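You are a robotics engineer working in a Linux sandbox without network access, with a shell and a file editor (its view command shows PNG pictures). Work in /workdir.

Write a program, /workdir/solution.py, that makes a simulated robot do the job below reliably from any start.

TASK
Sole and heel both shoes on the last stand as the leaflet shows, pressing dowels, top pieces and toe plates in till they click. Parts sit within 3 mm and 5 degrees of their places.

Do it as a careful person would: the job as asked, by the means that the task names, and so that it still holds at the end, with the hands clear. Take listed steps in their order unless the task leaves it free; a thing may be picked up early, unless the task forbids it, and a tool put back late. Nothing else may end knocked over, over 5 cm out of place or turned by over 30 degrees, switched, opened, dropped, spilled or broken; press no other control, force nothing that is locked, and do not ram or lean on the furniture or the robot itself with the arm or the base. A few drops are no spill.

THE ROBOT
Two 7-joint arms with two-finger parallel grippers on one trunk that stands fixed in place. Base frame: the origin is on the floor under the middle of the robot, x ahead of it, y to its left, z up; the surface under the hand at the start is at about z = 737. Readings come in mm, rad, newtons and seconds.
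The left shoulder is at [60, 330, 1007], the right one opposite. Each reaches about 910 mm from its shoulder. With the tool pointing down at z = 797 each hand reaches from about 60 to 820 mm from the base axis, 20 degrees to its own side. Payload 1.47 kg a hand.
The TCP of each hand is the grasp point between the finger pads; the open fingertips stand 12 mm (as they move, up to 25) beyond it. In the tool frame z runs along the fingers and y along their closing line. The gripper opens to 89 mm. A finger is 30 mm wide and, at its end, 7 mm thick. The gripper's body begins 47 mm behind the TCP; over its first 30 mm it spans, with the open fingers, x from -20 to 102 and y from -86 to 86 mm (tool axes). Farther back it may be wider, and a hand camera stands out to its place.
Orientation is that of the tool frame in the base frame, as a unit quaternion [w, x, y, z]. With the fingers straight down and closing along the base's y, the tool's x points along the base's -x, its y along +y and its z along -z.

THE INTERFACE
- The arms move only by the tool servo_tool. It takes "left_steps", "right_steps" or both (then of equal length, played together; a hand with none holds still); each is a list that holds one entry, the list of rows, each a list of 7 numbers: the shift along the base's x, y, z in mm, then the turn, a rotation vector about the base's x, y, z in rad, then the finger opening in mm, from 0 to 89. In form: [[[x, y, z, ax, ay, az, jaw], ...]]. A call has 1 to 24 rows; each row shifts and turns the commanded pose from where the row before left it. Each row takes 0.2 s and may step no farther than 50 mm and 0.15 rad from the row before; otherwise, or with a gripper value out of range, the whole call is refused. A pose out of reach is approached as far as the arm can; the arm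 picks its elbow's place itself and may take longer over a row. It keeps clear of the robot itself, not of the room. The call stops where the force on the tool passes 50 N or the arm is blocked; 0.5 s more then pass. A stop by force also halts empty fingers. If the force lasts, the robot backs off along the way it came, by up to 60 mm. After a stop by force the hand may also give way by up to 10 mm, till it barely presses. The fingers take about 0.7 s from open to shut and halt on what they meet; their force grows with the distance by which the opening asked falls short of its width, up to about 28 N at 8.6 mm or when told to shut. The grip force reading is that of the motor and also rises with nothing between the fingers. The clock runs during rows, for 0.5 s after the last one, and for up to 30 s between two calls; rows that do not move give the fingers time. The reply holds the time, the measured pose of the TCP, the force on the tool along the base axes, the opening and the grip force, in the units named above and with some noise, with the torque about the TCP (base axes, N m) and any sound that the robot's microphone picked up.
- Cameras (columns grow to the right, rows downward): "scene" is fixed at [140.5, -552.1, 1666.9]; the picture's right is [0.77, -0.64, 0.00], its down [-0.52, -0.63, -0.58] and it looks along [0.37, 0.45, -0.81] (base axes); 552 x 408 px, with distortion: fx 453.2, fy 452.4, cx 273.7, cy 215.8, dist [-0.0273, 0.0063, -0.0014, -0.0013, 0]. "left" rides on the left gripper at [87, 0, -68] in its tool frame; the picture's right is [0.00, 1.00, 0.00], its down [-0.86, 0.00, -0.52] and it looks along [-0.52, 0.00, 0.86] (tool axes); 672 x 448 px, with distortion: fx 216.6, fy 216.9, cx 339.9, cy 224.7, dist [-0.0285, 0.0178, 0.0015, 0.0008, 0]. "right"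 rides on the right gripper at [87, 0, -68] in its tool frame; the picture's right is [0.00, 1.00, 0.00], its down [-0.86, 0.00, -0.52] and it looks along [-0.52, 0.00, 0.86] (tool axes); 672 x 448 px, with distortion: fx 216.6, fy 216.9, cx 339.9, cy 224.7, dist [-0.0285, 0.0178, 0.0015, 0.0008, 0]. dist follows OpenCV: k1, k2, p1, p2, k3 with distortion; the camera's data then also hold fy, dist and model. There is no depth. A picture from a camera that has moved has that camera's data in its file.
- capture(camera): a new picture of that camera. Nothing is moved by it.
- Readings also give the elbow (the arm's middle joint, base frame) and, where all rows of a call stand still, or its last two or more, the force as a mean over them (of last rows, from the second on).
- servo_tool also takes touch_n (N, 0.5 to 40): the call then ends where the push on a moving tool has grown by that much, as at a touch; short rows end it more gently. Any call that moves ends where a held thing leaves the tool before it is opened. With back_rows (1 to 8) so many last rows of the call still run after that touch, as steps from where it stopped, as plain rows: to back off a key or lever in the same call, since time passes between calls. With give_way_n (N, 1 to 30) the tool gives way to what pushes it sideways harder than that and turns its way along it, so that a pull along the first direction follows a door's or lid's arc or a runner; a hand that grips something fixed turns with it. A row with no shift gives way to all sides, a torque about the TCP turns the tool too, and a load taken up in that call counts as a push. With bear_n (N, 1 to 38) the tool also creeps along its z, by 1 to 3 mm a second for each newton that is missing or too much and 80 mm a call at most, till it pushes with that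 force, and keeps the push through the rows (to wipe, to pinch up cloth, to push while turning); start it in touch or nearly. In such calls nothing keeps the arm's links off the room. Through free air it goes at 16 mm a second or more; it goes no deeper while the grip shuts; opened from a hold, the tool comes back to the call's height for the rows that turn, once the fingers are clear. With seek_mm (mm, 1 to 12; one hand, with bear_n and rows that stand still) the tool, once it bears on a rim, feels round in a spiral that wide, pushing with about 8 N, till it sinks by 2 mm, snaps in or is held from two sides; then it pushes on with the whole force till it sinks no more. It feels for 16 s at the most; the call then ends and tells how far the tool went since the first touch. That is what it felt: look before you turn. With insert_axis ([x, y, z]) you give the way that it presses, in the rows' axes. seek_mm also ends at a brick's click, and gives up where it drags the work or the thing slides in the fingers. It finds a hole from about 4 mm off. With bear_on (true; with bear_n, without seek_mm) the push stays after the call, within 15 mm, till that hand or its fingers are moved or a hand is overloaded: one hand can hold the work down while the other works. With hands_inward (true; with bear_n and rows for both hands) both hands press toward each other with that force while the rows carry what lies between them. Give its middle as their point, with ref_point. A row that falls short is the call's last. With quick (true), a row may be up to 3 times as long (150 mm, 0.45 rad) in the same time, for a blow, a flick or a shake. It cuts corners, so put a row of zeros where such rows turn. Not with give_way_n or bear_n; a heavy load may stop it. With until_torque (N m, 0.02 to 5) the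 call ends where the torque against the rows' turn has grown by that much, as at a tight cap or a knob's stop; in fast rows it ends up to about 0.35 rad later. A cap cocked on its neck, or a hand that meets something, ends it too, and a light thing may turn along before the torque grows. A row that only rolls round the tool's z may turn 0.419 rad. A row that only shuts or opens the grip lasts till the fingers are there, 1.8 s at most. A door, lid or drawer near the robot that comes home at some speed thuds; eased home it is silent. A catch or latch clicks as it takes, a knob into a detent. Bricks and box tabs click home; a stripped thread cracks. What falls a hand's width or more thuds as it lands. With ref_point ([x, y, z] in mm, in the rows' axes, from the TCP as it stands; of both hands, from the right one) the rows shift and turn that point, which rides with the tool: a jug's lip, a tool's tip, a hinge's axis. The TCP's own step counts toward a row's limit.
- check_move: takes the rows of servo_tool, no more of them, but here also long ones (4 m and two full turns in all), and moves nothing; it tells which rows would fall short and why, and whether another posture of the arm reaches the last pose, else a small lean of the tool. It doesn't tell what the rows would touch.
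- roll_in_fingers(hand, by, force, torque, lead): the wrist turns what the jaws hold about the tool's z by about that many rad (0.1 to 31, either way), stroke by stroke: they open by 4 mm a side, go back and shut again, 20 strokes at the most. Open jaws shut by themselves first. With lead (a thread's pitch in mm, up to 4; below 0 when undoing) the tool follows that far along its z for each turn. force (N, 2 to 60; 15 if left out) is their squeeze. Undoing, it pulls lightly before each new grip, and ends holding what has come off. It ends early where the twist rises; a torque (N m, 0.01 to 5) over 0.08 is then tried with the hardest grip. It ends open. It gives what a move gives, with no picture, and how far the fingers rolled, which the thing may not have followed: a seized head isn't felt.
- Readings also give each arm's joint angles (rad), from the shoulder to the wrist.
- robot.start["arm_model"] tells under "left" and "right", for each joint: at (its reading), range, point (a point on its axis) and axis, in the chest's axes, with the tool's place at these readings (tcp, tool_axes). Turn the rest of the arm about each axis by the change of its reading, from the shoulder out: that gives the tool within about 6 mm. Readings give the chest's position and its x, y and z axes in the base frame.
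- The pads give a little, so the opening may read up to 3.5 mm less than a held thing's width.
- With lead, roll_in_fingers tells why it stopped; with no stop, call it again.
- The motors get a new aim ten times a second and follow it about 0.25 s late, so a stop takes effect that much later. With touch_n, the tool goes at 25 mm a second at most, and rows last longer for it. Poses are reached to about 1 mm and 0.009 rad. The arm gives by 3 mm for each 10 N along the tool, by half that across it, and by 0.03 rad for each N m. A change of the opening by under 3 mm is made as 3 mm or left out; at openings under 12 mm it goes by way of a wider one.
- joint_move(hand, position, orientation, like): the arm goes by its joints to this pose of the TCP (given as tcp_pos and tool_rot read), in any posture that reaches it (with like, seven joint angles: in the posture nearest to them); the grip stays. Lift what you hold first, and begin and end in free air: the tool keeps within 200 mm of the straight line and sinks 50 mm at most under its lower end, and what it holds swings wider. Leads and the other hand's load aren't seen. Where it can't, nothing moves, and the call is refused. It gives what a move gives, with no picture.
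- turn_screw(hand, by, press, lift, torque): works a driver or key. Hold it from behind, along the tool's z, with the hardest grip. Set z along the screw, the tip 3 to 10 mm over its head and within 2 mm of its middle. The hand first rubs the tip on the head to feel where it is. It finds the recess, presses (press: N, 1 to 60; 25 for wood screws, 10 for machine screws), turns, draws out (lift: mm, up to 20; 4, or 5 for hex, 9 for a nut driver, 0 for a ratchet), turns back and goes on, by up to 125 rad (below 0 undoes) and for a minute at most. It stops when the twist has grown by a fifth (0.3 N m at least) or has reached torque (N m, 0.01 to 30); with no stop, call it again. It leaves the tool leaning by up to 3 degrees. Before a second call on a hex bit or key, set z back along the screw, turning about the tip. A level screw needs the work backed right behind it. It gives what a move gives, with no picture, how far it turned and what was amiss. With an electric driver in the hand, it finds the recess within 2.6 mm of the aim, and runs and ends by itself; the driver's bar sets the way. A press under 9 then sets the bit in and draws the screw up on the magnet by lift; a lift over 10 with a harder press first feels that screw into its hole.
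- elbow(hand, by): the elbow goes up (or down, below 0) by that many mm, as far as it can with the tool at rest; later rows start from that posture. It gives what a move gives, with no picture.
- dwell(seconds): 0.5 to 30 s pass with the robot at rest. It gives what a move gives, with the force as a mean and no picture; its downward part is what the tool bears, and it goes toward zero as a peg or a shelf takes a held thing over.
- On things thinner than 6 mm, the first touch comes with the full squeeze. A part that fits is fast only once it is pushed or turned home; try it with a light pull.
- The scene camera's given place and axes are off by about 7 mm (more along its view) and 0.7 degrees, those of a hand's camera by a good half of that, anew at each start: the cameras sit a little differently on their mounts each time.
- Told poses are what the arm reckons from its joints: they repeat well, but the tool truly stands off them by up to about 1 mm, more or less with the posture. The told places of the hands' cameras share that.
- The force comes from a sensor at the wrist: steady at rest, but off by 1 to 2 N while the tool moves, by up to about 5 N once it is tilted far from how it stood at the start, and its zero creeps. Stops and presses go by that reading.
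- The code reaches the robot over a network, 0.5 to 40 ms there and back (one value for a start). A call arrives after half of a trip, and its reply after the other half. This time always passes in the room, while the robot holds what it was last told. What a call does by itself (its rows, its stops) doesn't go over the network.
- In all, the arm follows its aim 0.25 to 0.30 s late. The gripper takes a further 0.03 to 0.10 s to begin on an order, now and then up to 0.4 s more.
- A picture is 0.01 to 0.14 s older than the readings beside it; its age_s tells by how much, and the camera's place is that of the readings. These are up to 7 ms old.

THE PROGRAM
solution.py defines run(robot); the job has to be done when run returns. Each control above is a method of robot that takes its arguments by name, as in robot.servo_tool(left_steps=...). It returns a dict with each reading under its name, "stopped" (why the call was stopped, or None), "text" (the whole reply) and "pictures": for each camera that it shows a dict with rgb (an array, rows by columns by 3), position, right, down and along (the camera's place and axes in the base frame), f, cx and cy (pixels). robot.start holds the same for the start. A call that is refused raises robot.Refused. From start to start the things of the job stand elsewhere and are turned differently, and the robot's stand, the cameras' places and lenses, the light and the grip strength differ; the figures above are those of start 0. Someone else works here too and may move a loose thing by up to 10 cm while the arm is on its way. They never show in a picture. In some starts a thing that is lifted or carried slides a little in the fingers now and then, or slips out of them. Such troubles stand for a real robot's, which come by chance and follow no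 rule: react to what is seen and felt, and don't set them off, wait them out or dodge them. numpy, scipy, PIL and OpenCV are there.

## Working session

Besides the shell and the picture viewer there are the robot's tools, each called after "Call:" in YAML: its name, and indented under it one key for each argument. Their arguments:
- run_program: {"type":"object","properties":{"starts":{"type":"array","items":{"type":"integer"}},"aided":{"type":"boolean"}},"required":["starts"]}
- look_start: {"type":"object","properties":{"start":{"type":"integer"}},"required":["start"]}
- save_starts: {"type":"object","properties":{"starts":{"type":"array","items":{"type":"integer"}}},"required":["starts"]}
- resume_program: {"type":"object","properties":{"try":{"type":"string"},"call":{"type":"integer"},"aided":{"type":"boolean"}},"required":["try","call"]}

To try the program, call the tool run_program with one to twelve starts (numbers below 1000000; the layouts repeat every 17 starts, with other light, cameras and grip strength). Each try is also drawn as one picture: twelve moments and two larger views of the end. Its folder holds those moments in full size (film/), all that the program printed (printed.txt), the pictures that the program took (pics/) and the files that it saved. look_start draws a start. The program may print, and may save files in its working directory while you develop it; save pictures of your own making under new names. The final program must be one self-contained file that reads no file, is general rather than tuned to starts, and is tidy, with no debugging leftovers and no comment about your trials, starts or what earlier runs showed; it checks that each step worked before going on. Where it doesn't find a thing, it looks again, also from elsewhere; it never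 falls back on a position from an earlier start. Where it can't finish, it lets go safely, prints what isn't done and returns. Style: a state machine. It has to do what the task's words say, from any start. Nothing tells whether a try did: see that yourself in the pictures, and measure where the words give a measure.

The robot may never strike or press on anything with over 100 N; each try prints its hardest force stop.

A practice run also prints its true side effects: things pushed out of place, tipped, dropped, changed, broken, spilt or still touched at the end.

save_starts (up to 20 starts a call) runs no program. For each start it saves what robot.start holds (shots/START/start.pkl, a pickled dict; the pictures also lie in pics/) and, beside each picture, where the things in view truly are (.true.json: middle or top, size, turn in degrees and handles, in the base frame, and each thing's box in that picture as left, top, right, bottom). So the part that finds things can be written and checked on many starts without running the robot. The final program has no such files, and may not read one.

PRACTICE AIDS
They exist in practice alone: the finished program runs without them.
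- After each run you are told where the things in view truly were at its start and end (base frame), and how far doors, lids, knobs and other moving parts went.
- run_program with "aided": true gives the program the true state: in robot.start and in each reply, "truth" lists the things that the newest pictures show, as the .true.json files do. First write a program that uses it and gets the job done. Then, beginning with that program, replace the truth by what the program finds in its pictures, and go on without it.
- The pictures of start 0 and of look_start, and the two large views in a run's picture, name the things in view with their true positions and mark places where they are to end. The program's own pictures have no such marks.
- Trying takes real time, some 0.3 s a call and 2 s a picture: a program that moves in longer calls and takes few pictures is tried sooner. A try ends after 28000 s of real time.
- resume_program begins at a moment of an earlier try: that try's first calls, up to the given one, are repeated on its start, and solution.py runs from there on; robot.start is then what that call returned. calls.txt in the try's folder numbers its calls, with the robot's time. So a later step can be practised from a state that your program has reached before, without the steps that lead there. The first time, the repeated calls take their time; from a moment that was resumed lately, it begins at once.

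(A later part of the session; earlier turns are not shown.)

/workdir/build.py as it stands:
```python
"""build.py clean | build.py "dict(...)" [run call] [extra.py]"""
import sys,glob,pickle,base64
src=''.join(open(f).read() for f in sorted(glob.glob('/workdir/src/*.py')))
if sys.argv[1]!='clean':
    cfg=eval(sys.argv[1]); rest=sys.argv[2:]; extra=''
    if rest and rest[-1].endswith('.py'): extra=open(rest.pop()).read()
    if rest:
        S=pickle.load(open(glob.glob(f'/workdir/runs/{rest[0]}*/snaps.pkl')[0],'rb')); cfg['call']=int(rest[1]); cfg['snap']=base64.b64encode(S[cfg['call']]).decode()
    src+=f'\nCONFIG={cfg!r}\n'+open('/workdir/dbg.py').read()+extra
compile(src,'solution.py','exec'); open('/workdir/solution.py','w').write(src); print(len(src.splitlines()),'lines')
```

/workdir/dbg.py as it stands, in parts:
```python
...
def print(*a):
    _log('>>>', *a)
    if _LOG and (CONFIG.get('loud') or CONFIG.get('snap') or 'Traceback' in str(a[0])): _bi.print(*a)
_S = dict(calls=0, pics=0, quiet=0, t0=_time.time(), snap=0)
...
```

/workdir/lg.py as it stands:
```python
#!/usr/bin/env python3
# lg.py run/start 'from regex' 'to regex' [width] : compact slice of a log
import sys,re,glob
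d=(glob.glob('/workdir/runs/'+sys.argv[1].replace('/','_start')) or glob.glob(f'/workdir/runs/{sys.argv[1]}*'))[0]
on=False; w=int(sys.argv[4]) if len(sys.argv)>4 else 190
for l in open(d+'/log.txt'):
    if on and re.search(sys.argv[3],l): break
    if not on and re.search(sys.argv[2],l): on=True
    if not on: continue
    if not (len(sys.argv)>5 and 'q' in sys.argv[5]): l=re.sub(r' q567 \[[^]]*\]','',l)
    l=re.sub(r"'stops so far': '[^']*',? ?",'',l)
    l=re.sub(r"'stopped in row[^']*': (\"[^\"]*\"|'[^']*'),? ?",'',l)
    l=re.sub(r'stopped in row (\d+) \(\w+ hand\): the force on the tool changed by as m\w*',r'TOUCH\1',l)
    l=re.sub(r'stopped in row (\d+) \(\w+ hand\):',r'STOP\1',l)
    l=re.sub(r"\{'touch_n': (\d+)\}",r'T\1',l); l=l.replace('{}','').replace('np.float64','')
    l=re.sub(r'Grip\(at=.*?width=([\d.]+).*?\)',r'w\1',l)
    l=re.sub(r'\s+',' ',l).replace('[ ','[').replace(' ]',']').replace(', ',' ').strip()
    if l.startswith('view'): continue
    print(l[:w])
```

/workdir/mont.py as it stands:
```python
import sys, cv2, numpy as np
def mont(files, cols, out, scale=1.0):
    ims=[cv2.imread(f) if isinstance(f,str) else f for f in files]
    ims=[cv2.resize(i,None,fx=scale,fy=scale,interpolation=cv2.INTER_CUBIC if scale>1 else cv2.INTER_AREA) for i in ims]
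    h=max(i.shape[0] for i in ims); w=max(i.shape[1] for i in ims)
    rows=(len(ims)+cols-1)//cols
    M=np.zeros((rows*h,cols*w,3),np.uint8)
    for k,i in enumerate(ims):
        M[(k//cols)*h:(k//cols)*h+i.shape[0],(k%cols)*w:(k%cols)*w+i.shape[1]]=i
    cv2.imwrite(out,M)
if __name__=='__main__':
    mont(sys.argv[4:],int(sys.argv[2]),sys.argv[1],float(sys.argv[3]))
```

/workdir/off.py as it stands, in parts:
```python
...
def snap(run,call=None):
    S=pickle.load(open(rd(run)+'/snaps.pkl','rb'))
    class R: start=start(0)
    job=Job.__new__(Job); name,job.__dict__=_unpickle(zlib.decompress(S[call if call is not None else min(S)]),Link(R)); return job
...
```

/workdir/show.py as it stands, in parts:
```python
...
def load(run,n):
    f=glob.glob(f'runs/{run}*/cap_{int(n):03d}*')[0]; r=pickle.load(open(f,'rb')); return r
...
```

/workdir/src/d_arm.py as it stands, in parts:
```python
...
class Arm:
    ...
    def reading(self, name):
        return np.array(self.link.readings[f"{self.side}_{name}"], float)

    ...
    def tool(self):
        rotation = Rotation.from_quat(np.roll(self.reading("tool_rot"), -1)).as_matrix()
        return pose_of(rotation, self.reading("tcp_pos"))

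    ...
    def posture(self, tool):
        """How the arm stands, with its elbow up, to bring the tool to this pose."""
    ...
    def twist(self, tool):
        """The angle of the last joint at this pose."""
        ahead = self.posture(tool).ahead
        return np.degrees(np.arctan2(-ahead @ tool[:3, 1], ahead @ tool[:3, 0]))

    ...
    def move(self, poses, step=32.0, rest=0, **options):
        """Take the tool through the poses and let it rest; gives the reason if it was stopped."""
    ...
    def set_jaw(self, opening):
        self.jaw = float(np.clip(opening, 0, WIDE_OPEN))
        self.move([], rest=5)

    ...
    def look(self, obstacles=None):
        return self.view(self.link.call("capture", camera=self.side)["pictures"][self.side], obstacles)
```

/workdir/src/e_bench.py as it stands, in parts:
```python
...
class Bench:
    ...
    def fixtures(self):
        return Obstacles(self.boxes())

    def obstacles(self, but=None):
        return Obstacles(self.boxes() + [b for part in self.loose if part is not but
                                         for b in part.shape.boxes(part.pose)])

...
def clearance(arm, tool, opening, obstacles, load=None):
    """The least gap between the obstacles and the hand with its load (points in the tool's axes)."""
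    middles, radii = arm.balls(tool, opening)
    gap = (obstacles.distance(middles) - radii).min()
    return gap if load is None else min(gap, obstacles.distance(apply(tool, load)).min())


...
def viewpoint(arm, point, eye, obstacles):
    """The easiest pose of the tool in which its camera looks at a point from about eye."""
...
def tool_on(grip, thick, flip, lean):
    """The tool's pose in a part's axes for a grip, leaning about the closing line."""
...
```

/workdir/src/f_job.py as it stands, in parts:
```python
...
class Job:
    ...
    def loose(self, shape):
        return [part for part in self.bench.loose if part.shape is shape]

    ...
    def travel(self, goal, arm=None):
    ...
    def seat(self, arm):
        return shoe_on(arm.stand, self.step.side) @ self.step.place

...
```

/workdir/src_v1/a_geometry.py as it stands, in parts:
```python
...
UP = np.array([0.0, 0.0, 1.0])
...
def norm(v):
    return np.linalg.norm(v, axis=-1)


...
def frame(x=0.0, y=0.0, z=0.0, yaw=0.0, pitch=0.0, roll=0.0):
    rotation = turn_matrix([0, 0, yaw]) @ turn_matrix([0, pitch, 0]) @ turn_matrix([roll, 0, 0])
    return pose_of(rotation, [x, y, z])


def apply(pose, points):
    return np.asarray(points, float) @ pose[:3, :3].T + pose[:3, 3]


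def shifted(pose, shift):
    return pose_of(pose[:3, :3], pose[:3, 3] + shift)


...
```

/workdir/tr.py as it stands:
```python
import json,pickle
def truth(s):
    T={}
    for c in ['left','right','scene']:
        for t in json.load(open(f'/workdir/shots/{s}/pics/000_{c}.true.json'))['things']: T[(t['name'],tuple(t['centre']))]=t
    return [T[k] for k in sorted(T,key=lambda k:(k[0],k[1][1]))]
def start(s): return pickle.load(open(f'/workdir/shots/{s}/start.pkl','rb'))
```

```bash
cd /workdir && ./sm.py 013; ./sm.py 013/0 -a
```

```text
# 013_start0 L0 calls 507 pics 84 real 1253 steps 20
  6 dowel L #174: | seek 9.5 | sh 3.0 | before 5.9 | pressed 1 [-0.8 1.7 38.2] | after -0.4
  7 dowel L #201: | seek 8.2 | sh 2.2 | before 4.7 | pressed 1 [-0.8 0.5 2.2] | after -1.1
  8 sole L #226: | seek 18.4 | sh -0.1 | seen 0.94 [-0.4 -0.0 0.2] [0.0 0.0 0.1] | before 0.8
  17 top piece R #424: | sh 1.9 | before 4.0 | pressed 0 [-1.7 -1. 47.6] | after 3.3 | NOT SEATED
  19 toe plate L #476: | seek 10.7 | sh 1.5 | before 1.4 | pressed 1 [2.7 -0.9 25.1] | after 0.2
# 013_start1 L1 calls 59 pics 16 real 122 steps 1
  1 shank L #59: | GIVE_U | Not done: shank (left shoe)
# 013_start2 L2 calls 530 pics 90 real 1247 steps 20
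  4 dowel R #131: | seek 9.2 | sh 3.7 | before 5.7 | pressed 1 [-0.5 0.2 1.8] | after -0.1
  16 top piece L #404: | sh 1.5 | before 3.6 | pressed 0 [0.2 0.2 46.1] | after 1.3 | NOT SEATED
  18 toe plate R #460: | seek 8.2 | sh 4.2 | before 1.6 | pressed 1 [-1.4 0.4 38.] | after 1.1
  19 toe plate L #488: | Setback: the arm does not get there | Setback: the toe plate is not where it was | SEARCH | sh 1.9 | before -0.3 | pressed 0 [-0.4 0.2 2.4] | after -2.4
# 013_start3 L3 calls 161 pics 48 real 324 steps 2
  2 cork filler L #78: | Setback: the held thing left the tool; the commanded pose is now the m | SEARCHx13 | GIVE_U | Not done: cork filler (left shoe)
# 013_start6 L6 calls 257 pics 44 real 539 steps 9
  5 dowel R #150: | seek 8.1 | sh 2.9 | before 5.4 | pressed 1 [0.1 0.4 1.3] | after -0.8
  9 sole R #257: | GIVE_U | Not done: sole (right shoe)
# 013_start0 L0 calls 507 pics 84 real 1253 steps 20
  0 shank R #0: | sh 3.0 | seen 0.95 [-1.1 -0.1 -0.9] [0.0 -0.1 0.3] | before -1.1
  1 shank L #57: | sh 3.8 | seen 0.9 [-0.2 -0.5 -0.8] [0.0 -0.0 0.4] | before -0.1
  2 cork filler L #81: | sh 4.8 | seen 0.97 [0.1 0.6 -0.6] [-0.2 -0.0 -0.0] | before -0.1
  3 cork filler R #105: | sh 4.3 | seen 0.88 [-0.4 -0.4 0.8] [-0.0 0.0 -0.5] | before -0.9
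  4 dowel R #123: | sh 5.1 | before 5.3 | pressed 1 [-0.5 -0.5 25.] | after -0.5
  5 dowel R #149: | sh 4.9 | before 5.1 | pressed 1 [-0.6 -1.6 20.1] | after -0.5
  6 dowel L #174: | seek 9.5 | sh 3.0 | before 5.9 | pressed 1 [-0.8 1.7 38.2] | after -0.4
  7 dowel L #201: | seek 8.2 | sh 2.2 | before 4.7 | pressed 1 [-0.8 0.5 2.2] | after -1.1
  8 sole L #226: | seek 18.4 | sh -0.1 | seen 0.94 [-0.4 -0.0 0.2] [0.0 0.0 0.1] | before 0.8
  9 sole R #250: | sh -0.0 | seen 0.94 [-0.0 -0.0 0.3] [-0.0 0.2 0.1] | before 0.4
  10 dark lift R #270: | sh 0.9 | seen 0.9 [-0.0 0.5 0.6] [-0.1 0.1 -0.3] | before 0.3
  11 dark lift L #293: | sh 0.3 | seen 0.85 [-0.2 -0.1 -0.1] [0.0 0.0 -0.1] | before 0.2
  12 pale lift L #314: | sh 0.8 | seen 0.89 [-0.0 -0.2 0.7] [0.2 -0.0 0.0] | before 0.3
  13 pale lift R #335: | sh 0.9 | seen 0.94 [0.0 0.4 0.8] [-0.1 0.0 0.0] | before 0.1
  14 dark lift R #357: | sh 0.5 | seen 0.89 [0.2 0.3 0.3] [-0.2 0.0 -0.6] | before 0.4
  15 dark lift L #380: | sh 0.3 | seen 0.87 [0.0 -0.1 0.1] [0.0 -0.0 -0.2] | before 0.3
  16 top piece L #400: | sh 1.2 | before 1.4 | pressed 1 [-1.1 1.2 25.4] | after 0.2
  17 top piece R #424: | sh 1.9 | before 4.0 | pressed 0 [-1.7 -1. 47.6] | after 3.3 | NOT SEATED
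  18 toe plate R #452: | sh 1.2 | before 1.2 | pressed 1 [-1.5 1.3 38.6] | after 0.2
  19 toe plate L #476: | seek 10.7 | sh 1.5 | before 1.4 | pressed 1 [2.7 -0.9 25.1] | after 0.2
  20 [] #505:
```

```bash
cd /workdir && grep -h "passed its limit" runs/013*/log.txt | cut -c1-150; ./lg.py 013/0 '== align \[17\]' '== next' 170; ./lg.py 013/0 '== plan \[19\]' '== next' 170; python3 - <<'E'
import pickle
s=pickle.load(open('/workdir/shots/0/start.pkl','rb'))
E
```

```text
   #224 t447 l 10 [0. 0. 0.] j0 {'bear_n': 38, 'give_way_n': 1} -> [429.9, 99.3, 912.4] F [-0.8, 0.5, 2.2] o 0.0 g 22.0 q567 [ 0. 51. 28.] stopped in 
   #158 t304 r 10 [0. 0. 0.] j0 {'bear_n': 38, 'give_way_n': 1} -> [401.7, -106.2, 918.1] F [-0.5, 0.2, 1.8] o 0.0 g 22.5 q567 [ 1. 53.  1.] stopped i
   #179 t346 r 5 [-0.95 -0.65 -2.15] j0  -> [579.4, 47.8, 913.5] F [0.1, 0.4, 1.3] o 0.0 g 22.9 q567 [10. 66. 25.] stopped in row 4 (right hand): the 
   #210 t407 l 4 [-1.8   0.55  0.35] j0  -> [536.3, 167.0, 913.3] F [-1.3, 0.3, 2.6] o 0.0 g 22.2 q567 [ 0. 53. -6.] stopped in row 4 (left hand): the
== align [17] top piece right call 434 real 929
fit top piece v[78] q0.92 s0.68 [393.51 -19.26 912.58] yaw -4.0 tilt 0.4 d [0. -0.09 0.06] [0.06 -0.02 0.05]
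fit top piece v[78] q0.92 s0.68 [393.53 -19.77 912.17] yaw -3.9 tilt 0.5 d [0.03 -0.55 -0.33] [0.12 -0.11 0.22]
fit sole v[78] q0.88 s0.62 [392.93 -20.01 864.8] yaw -3.5 tilt 0.1 d [0. 0.08 -0.24] [0.07 0.05 0.48]
== insert [17] top piece right call 435 real 929
#436 t809 r 5 [-0.28 -0.62 -13.81] j52 T6 -> [407.4 -19.8 913.2] F [0.1 -0.6 -0.1] o 64.0 g 27.7
#437 t810 r 3 [-0.27 -0.38 -0.04] j52 T6 -> [407.2 -20.8 912.8] F [0.0 -0.7 -0.2] o 64.0 g 27.9
#438 t812 r 3 [-0.15 0.22 0.2] j52 T6 -> [407.3 -20.6 912.9] F [0.2 -0.7 -0.1] o 64.0 g 27.8
#439 t814 r 8 [0. 0. -7.5] j52 T4 -> [407.0 -20.5 908.0] F [-0.1 -0.3 0.8] o 64.0 g 27.7 TOUCH8
>>> short top piece 1.9
== release [17] top piece right call 439 real 938
#440 t816 r 5 [0. 0. 0.] j77 -> [407.1 -20.8 907.8] F [0.1 -0.6 0.3] o 76.8 g 0.0
#441 t817 r 3 [0.1 -0.3 21.8] j77 -> [407.3 -20.8 929.7] F [0.0 -0.7 0.1] o 76.8 g 0.0
== press [17] top piece right call 441 real 941
#442 t818 r 5 [-0.16 -0.14 0.46] j0 -> [406.7 -21.3 930.4] F [0.0 -0.5 0.3] o 0.0 g 22.1
#443 t820 r 11 [0.19 0.29 -20.11] j0 T4 -> [407.0 -20.9 920.3] F [0.2 -0.5 0.6] o 0.0 g 21.9 TOUCH9
>>> before 4.0
#444 t823 r 10 [0. 0. 0.] j0 {'bear_n': 14 'give_way_n': 1} -> [407.7 -20.0 919.8] F [-1.1 -0.8 13.9] o 0.0 g 21.7
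#445 t826 r 10 [0. 0. 0.] j0 {'bear_n': 26 'give_way_n': 1} -> [407.9 -19.6 919.5] F [-0.8 -1.7 25.3] o 0.0 g 22.0
#446 t828 r 10 [0. 0. 0.] j0 {'bear_n': 38 'give_way_n': 1} -> [407.4 -19.2 918.9] F [-2.2 -2.2 38.4] o 0.0 g 22.4
#447 t830 r 5 [-1.1 -1.1 -1.8] j0 -> [407.0 -19.5 918.9] F [-0.9 -1.0 40.8] o 0.0 g 21.6
#448 t831 r 5 [-0.45 -0.5 -2.1] j0 -> [406.9 -19.5 918.8] F [-1.9 -1.9 44.3] o 0.0 g 22.3
#449 t833 r 5 [-0.95 -0.95 -1.85] j0 -> [406.7 -19.6 918.8] F [-1.5 -1.1 45.2] o 0.0 g 21.8
#450 t834 r 4 [-0.75 -0.55 -1.4] j0 -> [406.2 -19.8 918.7] F [-1.7 -1.0 47.6] o 0.0 g 22.0
>>> pressed 0 [-1.7 -1. 47.6]
#451 t836 r 10 [0. 0. 0.] j0 {'bear_n': 1 'give_way_n': 1} -> [400.6 -24.8 919.6] F [0.5 -0.7 1.0] o 0.0 g 22.7
>>> after 3.3
#452 t837 r 2 [6.34 3.86 10.66] j0 -> [406.8 -20.6 930.1] F [0.0 -0.9 0.1] o 0.0 g 22.2
>>> NOT SEATED
== plan [19] toe plate left call 476 real 1106
plan 0.0s right cost 161 w39.5 pick [616.28 -425.13 770.05] yaw 152.7 tilt 177.0 put [597.81 90.97 912.39] yaw 176.0 tilt 132.0
#477 t891 l 24 [-231.2 367. 101.75] j0 -> [370.3 330.3 1024.7] F [-0.3 0.9 0.4] o 0.0 g 22.9
#478 t892 l 1 [0. 0. 0.] j0 -> [370.6 330.2 1024.8] F [-0.2 0.6 0.4] o 0.0 g 22.8
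== approach [19] toe plate left call 478 real 1110
#479 t897 r 23 [274.26 -43.5 -188.01] j52 -> [645.7 -374.2 837.9] F [-0.2 -0.8 -0.3] o 52.4 g 0.1
fit toe plate v[82] q0.95 s1.00 [608.09 -422.19 746.82] yaw -31.0 tilt 48.9 d [-0.56 0.33 0.11] [-0.06 -0.1 -0.45]
#481 t899 r 5 [-29.32 -49.87 -47.75] j52 -> [615.6 -424.5 790.0] F [-0.2 -1.0 0.1] o 52.4 g 0.0
fit toe plate v[82 83] q0.77 s1.00 [607.25 -420.8 747.86] yaw -31.7 tilt 55.8 d [-1.06 1.51 1.15] [3.2 6.13 -0.12]
== grasp [19] toe plate left call 482 real 1116
#483 t900 r 6 [1.34 -0.4 -19.97] j52 T5 -> [617.0 -424.6 770.7] F [-0.4 -0.6 0.0] o 52.4 g 0.0
#484 t902 r 3 [0.15 -0.08 -0.37] j52 T5 -> [616.5 -424.7 769.8] F [-0.2 -0.8 -0.1] o 52.4 g 0.0
#485 t903 r 3 [0.45 -0.02 0.17] j52 T5 -> [617.8 -425.2 770.1] F [-0.4 -0.7 0.0] o 52.4 g 0.1
#486 t904 r 3 [-0.33 0.28 -0.01] j52 T5 -> [617.3 -424.5 770.4] F [-0.1 -0.8 -0.1] o 52.4 g 0.0
#487 t906 r 5 [0. 0. 0.] j28 -> [617.2 -424.5 770.3] F [0.0 -0.8 -0.1] o 40.0 g 27.5
#488 t907 r 3 [-0.05 0.23 22.21] j28 -> [616.9 -424.4 792.4] F [-0.4 -0.8 -0.4] o 40.0 g 27.6
== carry [19] toe plate left call 488 real 1121
#489 t912 r 24 [-12.67 336.9 166.04] j28 -> [605.1 -87.1 959.0] F [0.9 -0.9 -0.3] o 40.0 g 27.9
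#490 t915 r 12 [-6.71 178.36 -25.] j28 -> [599.2 91.0 933.8] F [1.8 -0.9 0.0] o 40.0 g 27.4
== align [19] toe plate left call 490 real 1128
fit toe plate v[84] q0.89 s0.81 [611.9 90. 911.93] yaw -4.4 tilt 0.4 d [-0.01 0. -0.43] [0.45 0.05 -0.33]
fit toe plate v[84] q0.95 s0.81 [612.22 89.97 912.16] yaw -4.6 tilt 1.1 d [0.33 -0.02 -0.18] [0.62 -0.75 -0.46]
fit sole v[84] q0.92 s0.42 [400.77 100.09 865.07] yaw -4.1 tilt 0.2 d [-0.63 -0.56 -0.22] [-0.05 0.2 -0.11]
== insert [19] toe plate left call 491 real 1129
#492 t917 r 5 [-1.53 -0.68 -13.85] j28 T6 -> [597.3 90.4 919.9] F [1.7 -0.8 0.2] o 40.0 g 28.3
#493 t919 r 8 [0. 0. -7.5] j28 T4 -> [597.5 90.4 916.0] F [1.4 -0.7 1.0] o 40.0 g 28.1 TOUCH8
#494 t921 r 7 [-0.5 -0.13 -13.7] j28 T8 -> [597.2 90.5 915.9] F [1.0 -0.8 1.2] o 40.0 g 28.0 TOUCH5
#495 t922 r 7 [-0.2 -0.23 -13.6] j28 T8 -> [597.6 91.3 916.0] F [1.2 -1.0 0.9] o 40.0 g 27.9 TOUCH5
>>> seek 10.7
#496 t930 r 3 [0. 0. 0.] j28 {'bear_n': 10 'seek_mm': 5} -> [592.9 90.6 906.8] F [2.3 -0.6 1.6] o 40.0 g 27.8 STOP3 it sank and bears again or is held fro {'the right too
#497 t932 r 10 [0. 0. 0.] j28 {'bear_n': 1 'give_way_n': 1} -> [592.9 90.3 906.8] F [1.6 -1.0 2.6] o 40.0 g 28.0
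>>> short toe plate 1.5
== release [19] toe plate left call 497 real 1213
#498 t934 r 5 [0. 0. 0.] j52 -> [592.9 90.6 905.5] F [1.9 -0.8 0.5] o 52.0 g 0.0
#499 t935 r 3 [0. 0.3 20.7] j52 -> [593.4 90.8 926.8] F [1.9 -1.1 0.2] o 52.0 g 0.1
== press [19] toe plate left call 499 real 1221
#500 t937 r 5 [3.59 -0.47 -2.6] j0 -> [597.2 90.9 924.5] F [1.6 -0.7 0.3] o 0.0 g 22.5
#501 t939 r 10 [-0.56 -0.62 -19.68] j0 T4 -> [596.4 90.0 912.3] F [1.7 -0.9 0.9] o 0.0 g 22.5 TOUCH10
>>> before 1.4
#502 t942 r 10 [0. 0. 0.] j0 {'bear_n': 14 'give_way_n': 1} -> [596.5 90.1 911.8] F [1.4 -1.4 13.3] o 0.0 g 22.0
#503 t944 r 10 [0. 0. 0.] j0 {'bear_n': 26 'give_way_n': 1} -> [595.5 90.1 910.6] F [2.7 -0.9 25.1] o 0.0 g 22.0 {'heard': 'snap' }
>>> pressed 1 [2.7 -0.9 25.1]
#504 t947 r 10 [0. 0. 0.] j0 {'bear_n': 1 'give_way_n': 1} -> [593.9 88.1 911.1] F [1.8 -0.8 1.2] o 0.0 g 22.2
>>> after 0.2
#505 t948 r 2 [2.59 2.03 13.8] j0 -> [596.8 90.0 925.4] F [1.6 -0.6 0.2] o 0.0 g 23.0
```

```bash
cd /workdir && cat > x3.py <<'E'
def tt(self,name,tag):
    v=self.look()
    print(tag,self.arm.tool[:3,3],self.arm.reading('contact_force'),self.arm.reading('ft_torque'),[(t['centre'],t['yaw'],t['tilt'],t['foot_top_z']) for t in _S.get('truth',[]) if name in t['name'] and norm(np.array(t['centre'])-self.arm.tool[:3,3])<90])
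def probe(self, f):
    arm=self.arm
    tt(self,'top','hover'); tt(self,'dowel','dowels')
    f(self); tt(self,'top','inserted')
    arm.set_jaw(self.hold.opening); tt(self,'top','opened')
    arm.move([shifted(arm.tool,20*UP)],rest=1); tt(self,'top','up')
    self.held=None; arm.jaw=89
    p=apply(self.target,(15,0,-9))
    self.travel(viewpoint(arm,p,p+np.array([0,-95,35.]),self.bench.fixtures())); tt(self,'top','side')
E
python3 build.py "dict(hook=dict(insert='probe'))" 013_start0 435 x3.py;  ./lg.py 013/2 '== plan \[19\]' '== release' 200 q; cat > t12.py <<'E'
from off import *
# why is there no hold?
def why(r,c):
    job=snap(r,c); st=job.step
    entry=job.seat(job.arms[st.side])@frame(z=min(st.entry,7)-1)
    for part in job.loose(st.shape):
        ob=job.bench.obstacles(part); print(r,part.shape.name,ps(part.pose))
        for arm,grip,flip,lean in itertools.product([job.arms[st.side]],st.shape.grips[:1],(0,180),(0,16,-16,32,-32)):
            t=tool_on(grip,st.shape.thick,flip,lean); o=[]
            for p in (part.pose,entry):
                T=p@t; P=arm.posture(T); o.append(f'stretch {P.stretch:.0f} bend {P.bend:.0f} twist {arm.twist(T):.0f} gap {min(clearance(arm,T,w,ob) for w in (grip.width,grip.width+13)):.1f}')
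            print(flip,lean,*o)
if __name__=='__main__':
    for a in sys.argv[1:]: why(a.split(':')[0],int(a.split(':')[1]))
E
python3 t12.py 013/1:59 013/6:257
```

```text
1597 lines
== plan [19] toe plate left call 488 real 1076
plan 0.1s left cost 49 w20.7 pick [669.91 55.63 778.48] yaw 7.2 tilt 180.0 put [606.13 24.18 916.51] yaw -88.2 tilt 180.0
#489 t907 r 19 [-233.8 -225.8 98.04] j0 -> [369.5 -329.4 1030.8] F [0.6 0.7 -0.7] o 0.0 g 22.7 q567 [-6. 77. 6.]
== approach [19] toe plate left call 489 real 1079
#490 t913 l 24 [268.02 -308.32 0.] j34 -> [636.8 22.4 1031.7] F [0.2 -0.4 0.3] o 34.0 g 0.0 q567 [-5. 93. 37.]
#491 t915 l 8 [39.47 -21.05 -183.34] j34 -> [677.3 1.1 848.4] F [0.4 0.3 0.0] o 34.0 g 0.0 q567 [-5. 72. 37.]
fit toe plate v[84] q0.88 s1.00 [666.61 55.54 758.18] yaw 95.9 tilt 0.7 d [-3.37 0.89 -1.02] [-0.26 -0.66 -1.31]
#493 t917 l 5 [-11.24 55.6 -50.95] j34 -> [666.8 52.8 805.6] F [0.8 -4.2 10.2] o 34.0 g 0.1 q567 [-5. 59. 33.]
#494 t918 l 2 [-0.74 3.9 -8.15] j34 -> [666.7 53.1 805.6] F [2.0 -8.2 17.9] o 34.0 g 0.0 q567 [-5. 59. 33.]
#495 t919 l 2 [-0.64 3.6 -8.15] j34 -> [667.1 53.0 805.7] F [3.5 -12.3 25.8] o 34.0 g 0.1 q567 [-5. 59. 33.]
>>> Setback: the arm does not get there
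== recover [19] toe plate left call 495 real 1099
== find [19] toe plate left call 495 real 1099
== plan [19] toe plate left call 495 real 1099
plan 0.1s left cost 49 w20.7 pick [669.91 55.63 778.48] yaw 7.2 tilt 180.0 put [606.13 24.18 916.51] yaw -88.2 tilt 180.0
== approach [19] toe plate left call 495 real 1099
#496 t920 l 5 [9.69 -51.97 42.76] j34 -> [674.0 13.0 823.9] F [0.0 -0.4 -0.3] o 34.0 g 0.0 q567 [-6. 65. 36.]
#497 t922 l 2 [2.79 -11.97 24.56] j34 -> [677.0 0.4 848.7] F [0.0 0.0 -0.3] o 34.0 g 0.2 q567 [-5. 73. 38.]
fit toe plate v[85] q0.00 s1.00 [670.03 54.64 759.2] yaw 97.2 tilt 0.0 d [0. 0. 0.] [0. 0. -0.]
>>> Setback: the toe plate is not where it was
== recover [19] toe plate left call 498 real 1107
== find [19] toe plate left call 498 real 1107
== search [19] toe plate left call 498 real 1107
#499 t928 l 24 [9. 79.41 24.88] j89 -> [684.9 81.3 872.8] F [0.3 0.3 -0.2] o 88.4 g 0.1 q567 [-13. 76. -94.]
#500 t929 l 3 [0. 0. -25.12] j89 -> [685.3 80.6 848.6] F [0.3 0.2 0.1] o 88.4 g 0.0 q567 [-13. 73. -94.]
#502 t931 l 7 [-8.98 42. -23.2] j89 -> [676.1 122.7 825.2] F [0.3 0.4 0.8] o 88.4 g 0.1 q567 [10. 53. -87.]
locate toe plate v[86 87] 0.2s [717.34 132.77 746.07] yaw -88.3 tilt 0.0
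== find [19] toe plate left call 503 real 1114
== plan [19] toe plate left call 503 real 1114
plan 0.1s left cost 58 w39.5 pick [717.24 136.11 766.14] yaw -88.3 tilt 172.0 put [601.79 24.04 917.31] yaw 1.8 tilt 172.0
== approach [19] toe plate left call 503 real 1114
#504 t934 l 10 [67.75 57.85 1.68] j52 -> [743.4 179.9 826.4] F [0.0 0.2 -0.4] o 52.4 g 0.1 q567 [-20. 76. -67.]
fit toe plate v[88] q0.89 s1.00 [716.13 133.31 745.9] yaw -88.4 tilt 0.4 d [-1.21 0.53 -0.15] [-0.42 0.09 -0.02]
#506 t936 l 5 [-27.22 -45.75 -40.62] j52 -> [716.3 134.1 785.5] F [0.0 -0.4 -0.2] o 52.4 g 0.1 q567 [-21. 69. -61.]
fit toe plate v[88 89] q0.90 s1.00 [716.88 132.81 748.88] yaw -88.6 tilt 10.7 d [0.76 -0.83 3.2] [-10.26 -0.57 -0.23]
fit toe plate v[88 89] q0.72 s1.00 [717.11 131.9 750.68] yaw -88.2 tilt 0.0 d [0.22 -0.56 1.57] [-0.03 -0.01 0.35]
== grasp [19] toe plate left call 507 real 1117
#508 t938 l 6 [0.39 5.69 -17.62] j52 T5 -> [716.5 140.2 768.5] F [0.2 0.3 0.0] o 52.4 g 0.1 q567 [-16. 58. -65.]
#509 t939 l 3 [0.08 -0.23 -0.3] j52 T5 -> [717.2 139.8 768.0] F [0.0 -0.2 -0.1] o 52.4 g 0.0 q567 [-16. 59. -66.]
#510 t940 l 3 [-0.34 0.01 -0.] j52 T5 -> [717.0 139.9 767.8] F [0.3 0.1 0.1] o 52.4 g 0.0 q567 [-16. 59. -66.]
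#511 t942 l 5 [0. 0. 0.] j28 -> [717.0 139.8 768.1] F [0.2 -0.1 0.9] o 40.0 g 27.8 q567 [-16. 59. -66.]
#512 t943 l 3 [0.36 -0.01 22.1] j28 -> [717.3 140.0 789.9] F [0.1 0.2 -0.3] o 40.0 g 27.9 q567 [-15. 61. -66.]
== carry [19] toe plate left call 512 real 1123
#513 t948 l 23 [-115.63 -115.89 149.23] j28 -> [600.5 24.4 939.1] F [0.1 0.1 -0.1] o 40.0 g 27.7 q567 [-1. 82. 31.]
== align [19] toe plate left call 513 real 1127
fit toe plate v[90] q0.57 s0.75 [604.19 24.35 918.97] yaw 1.7 tilt 0.3 d [0.2 0.01 -0.23] [-0.02 -0.04 -0.08]
fit toe plate v[90] q0.87 s0.73 [605.8 24.27 918.65] yaw 1.9 tilt 8.6 d [1.5 -0.08 -0.69] [-0.23 8.67 0.05]
fit sole v[90] q0.79 s0.42 [396.01 13.39 872.86] yaw 2.1 tilt 0.1 d [-0.35 0.41 0.43] [0.02 0.11 0.34]
== insert [19] toe plate left call 514 real 1128
#515 t950 l 5 [-4.47 0.82 -13.71] j28 T6 -> [596.3 25.2 925.0] F [0.1 0.0 -0.2] o 40.0 g 27.5 q567 [-4. 66. 34.]
#516 t952 l 8 [0. 0. -7.5] j28 T4 -> [596.2 24.8 917.8] F [0.2 0.1 0.0] o 40.0 g 28.1 q567 [-4. 65. 34.]
#517 t954 l 6 [0. 0. -10.] j28 T8 -> [597.0 24.5 912.8] F [-0.8 0.4 6.7] o 40.0 g 27.8 q567 [-5. 64. 34.]
>>> short toe plate 1.9
>>> 013/1 shank [388.92 510.37 761.31] yaw 3.7 tilt 0.0
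>>> 0 0 stretch 300 bend 28 twist 25 gap 2.6 stretch 294 bend 38 twist -42 gap -2.7
>>> 0 16 stretch 364 bend 49 twist 16 gap 4.1 stretch 352 bend 55 twist -29 gap -2.3
>>> 0 -16 stretch 251 bend 9 twist 63 gap 3.7 stretch 248 bend 26 twist -67 gap -2.3
>>> 0 32 stretch 435 bend 69 twist 12 gap -6.7 stretch 416 bend 73 twist -22 gap -2.0
>>> 0 -32 stretch 255 bend 0 twist 142 gap 8.2 stretch 226 bend 25 twist -107 gap -2.0
>>> 180 0 stretch 300 bend 28 twist -155 gap 2.6 stretch 294 bend 38 twist 138 gap -2.7
>>> 180 16 stretch 251 bend 9 twist -117 gap 3.7 stretch 248 bend 26 twist 113 gap -2.3
>>> 180 -16 stretch 364 bend 49 twist -164 gap 4.1 stretch 352 bend 55 twist 151 gap -2.3
>>> 180 32 stretch 255 bend 0 twist -38 gap 8.2 stretch 226 bend 25 twist 73 gap -2.0
>>> 180 -32 stretch 435 bend 69 twist -168 gap 8.3 stretch 416 bend 73 twist 158 gap -2.0
>>> 013/6 sole [554.79 -64.52 761.93] yaw 1.4 tilt 0.1
>>> 0 0 stretch 503 bend 32 twist 33 gap -2.9 stretch 569 bend 53 twist 35 gap 5.1
>>> 0 16 stretch 562 bend 57 twist 23 gap -2.2 stretch 629 bend 81 twist 28 gap 5.6
>>> 0 -16 stretch 462 bend 14 twist 71 gap -3.6 stretch 519 bend 33 twist 52 gap 5.6
>>> 0 32 stretch 630 bend 87 twist 20 gap -1.0 stretch 695 bend 108 twist 27 gap 5.9
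>>> 0 -32 stretch 452 bend 0 twist 134 gap -4.5 stretch 487 bend 23 twist 92 gap 5.9
>>> 180 0 stretch 503 bend 32 twist -147 gap -2.9 stretch 569 bend 53 twist -145 gap 5.1
>>> 180 16 stretch 462 bend 14 twist -109 gap -3.6 stretch 519 bend 33 twist -128 gap 5.6
>>> 180 -16 stretch 562 bend 57 twist -157 gap -2.2 stretch 629 bend 81 twist -152 gap 5.6
>>> 180 32 stretch 452 bend 0 twist -46 gap -4.5 stretch 487 bend 23 twist -88 gap 5.9
>>> 180 -32 stretch 630 bend 87 twist -160 gap -1.0 stretch 695 bend 108 twist -153 gap 5.9
```

Call:
resume_program:
  try: "013_start0"
  call: 435
  aided: true

```text
start 0: the program ran to its end; ended at 824 s after 14 calls; force stops 1, the hardest at 63 N; side effects: none; picture: runs/014_start0/film.png
truly, at the start (base frame, mm): steel shank middle [380.0, -387.0, 757.0], turned -3.0 degrees; cork filler middle [451.0, -328.0, 757.0], turned -3.0 degrees; leather sole middle [459.0, -141.0, 765.0], turned -3.0 degrees; dark heel lift middle [352.0, -235.0, 758.0], turned -3.0 degrees; pale heel lift middle [552.0, -246.0, 758.0], turned -3.0 degrees; dark heel lift middle [452.0, -241.0, 758.0], turned -3.0 degrees; steel shank middle [492.0, 453.0, 757.0], turned -5.0 degrees; cork filler middle [554.0, 384.0, 757.0], turned -5.0 degrees; leather sole middle [708.0, 156.0, 757.0], turned 176.0 degrees; dark heel lift middle [442.0, 307.0, 758.0], turned -5.0 degrees; pale heel lift middle [641.0, 288.0, 758.0], turned -5.0 degrees; dark heel lift middle [542.0, 298.0, 758.0], turned -5.0 degrees; heel dowel middle [472.0, -390.0, 766.0], turned -3.0 degrees; heel dowel middle [517.0, -393.0, 766.0], turned -3.0 degrees; rubber top piece middle [347.0, -323.0, 760.0], turned -3.0 degrees; toe plate middle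 [605.0, -420.0, 742.0], turned -34.0 degrees
truly, at the end (base frame, mm): steel shank middle [479.0, -25.0, 866.0], turned -3.0 degrees; cork filler middle [555.0, -31.0, 874.0], turned -5.0 degrees; leather sole middle [495.0, -26.0, 871.0], turned -4.0 degrees; dark heel lift middle [407.0, -20.0, 881.0], turned -4.0 degrees; pale heel lift middle [407.0, -20.0, 875.0], turned -4.0 degrees; dark heel lift middle [407.0, -20.0, 869.0], turned -4.0 degrees; steel shank middle [489.0, 94.0, 867.0], turned -3.0 degrees; cork filler middle [563.0, 90.0, 874.0], turned -4.0 degrees; leather sole middle [503.0, 93.0, 871.0], turned -4.0 degrees; dark heel lift middle [415.0, 99.0, 869.0], turned -4.0 degrees; pale heel lift middle [415.0, 100.0, 875.0], turned -4.0 degrees; dark heel lift middle [415.0, 100.0, 881.0], turned -4.0 degrees; heel dowel middle [393.0, -19.0, 868.0], turned 57.0 degrees; heel dowel middle [423.0, -21.0, 869.0], turned -4.0 degrees; rubber top piece middle [410.0, -21.0, 893.0], turned -4.0 degrees; toe plate middle [605.0, -420.0, 742.0], turned -34.0 degrees
hover [407.5 -19.7 927.1] [-0.2 -0.8 -0.4] [ 0.12 -0.05 -0.01] [([408.0, -20.0, 909.0], -4.0, 1, [905.0, 914.0])]
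dowels [407.5 -19.7 927.1] [-0.2 -0.8 -0.4] [ 0.12 -0.05 -0.01] [([393.0, -19.0, 868.0], 57.0, 1, [848.0, 888.0]), ([423.0, -21.0, 869.0], -4.0, 1, [849.0, 889.0])]
short top piece 2.2
inserted [406.7 -20.3 908.3] [ 0.1 -0.8  0.7] [0.12 0.   0.  ] [([407.0, -20.0, 890.0], -4.0, 0, [886.0, 895.0])]
opened [406.7 -20.4 908.3] [ 0.  -0.9  0. ] [ 0.13 -0.01  0.  ] [([410.0, -21.0, 893.0], -4.0, 1, [888.0, 898.0])]
up [406.1 -20.8 928.1] [ 0.1 -0.6  0.3] [ 0.1  -0.01  0.  ] [([410.0, -21.0, 893.0], -4.0, 1, [888.0, 898.0])]
side [410.   -5.7 931. ] [ 0.2 -1.3 -0.6] [0.2  0.01 0.02] [([410.0, -21.0, 893.0], -4.0, 1, [888.0, 898.0])]
calls 449 pics 6 real 720
```

```bash
cd /workdir && python3 off.py 2 1 013/2:84 85- 89- 014:6- && grep -h "toe plate" -A0 /dev/null; python3 - <<'E'
from tr import *
for s in range(17):
    T=truth(s)+truth(s+17); tab=[t['foot_top_z'][0]-18 for t in truth(s) if 'dark' in t['name']][0]
    print(s,[(t['centre'][:2],t['centre'][2]-tab,t['tilt']) for t in truth(s) if 'toe' in t['name']],end='; ')
E
```

```text
0 [([605.0, -420.0], 5.0, 49)]; 1 [([361.0, -417.0], 8.0, 0)]; 2 [([633.0, -524.0], 5.0, 49)]; 3 [([444.0, -495.0], 8.0, 0)]; 4 [([423.0, -528.0], 8.0, 0)]; 5 [([543.0, -504.0], 8.0, 0)]; 6 [([818.0, 100.0], 8.0, 0)]; 7 [([608.0, -221.0], 8.0, 0)]; 8 [([769.0, -348.0], 17.0, 0)]; 9 [([546.0, -466.0], 8.0, 0)]; 10 [([633.0, -398.0], 8.0, 0)]; 11 [([580.0, -249.0], 8.0, 0)]; 12 [([474.0, -635.0], 8.0, 0)]; 13 [([567.0, -466.0], 8.0, 0)]; 14 [([557.0, -454.0], 8.0, 0)]; 15 [([286.0, -101.0], 8.0, 0)]; 16 [([329.0, -582.0], 8.0, 0)]; 
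```

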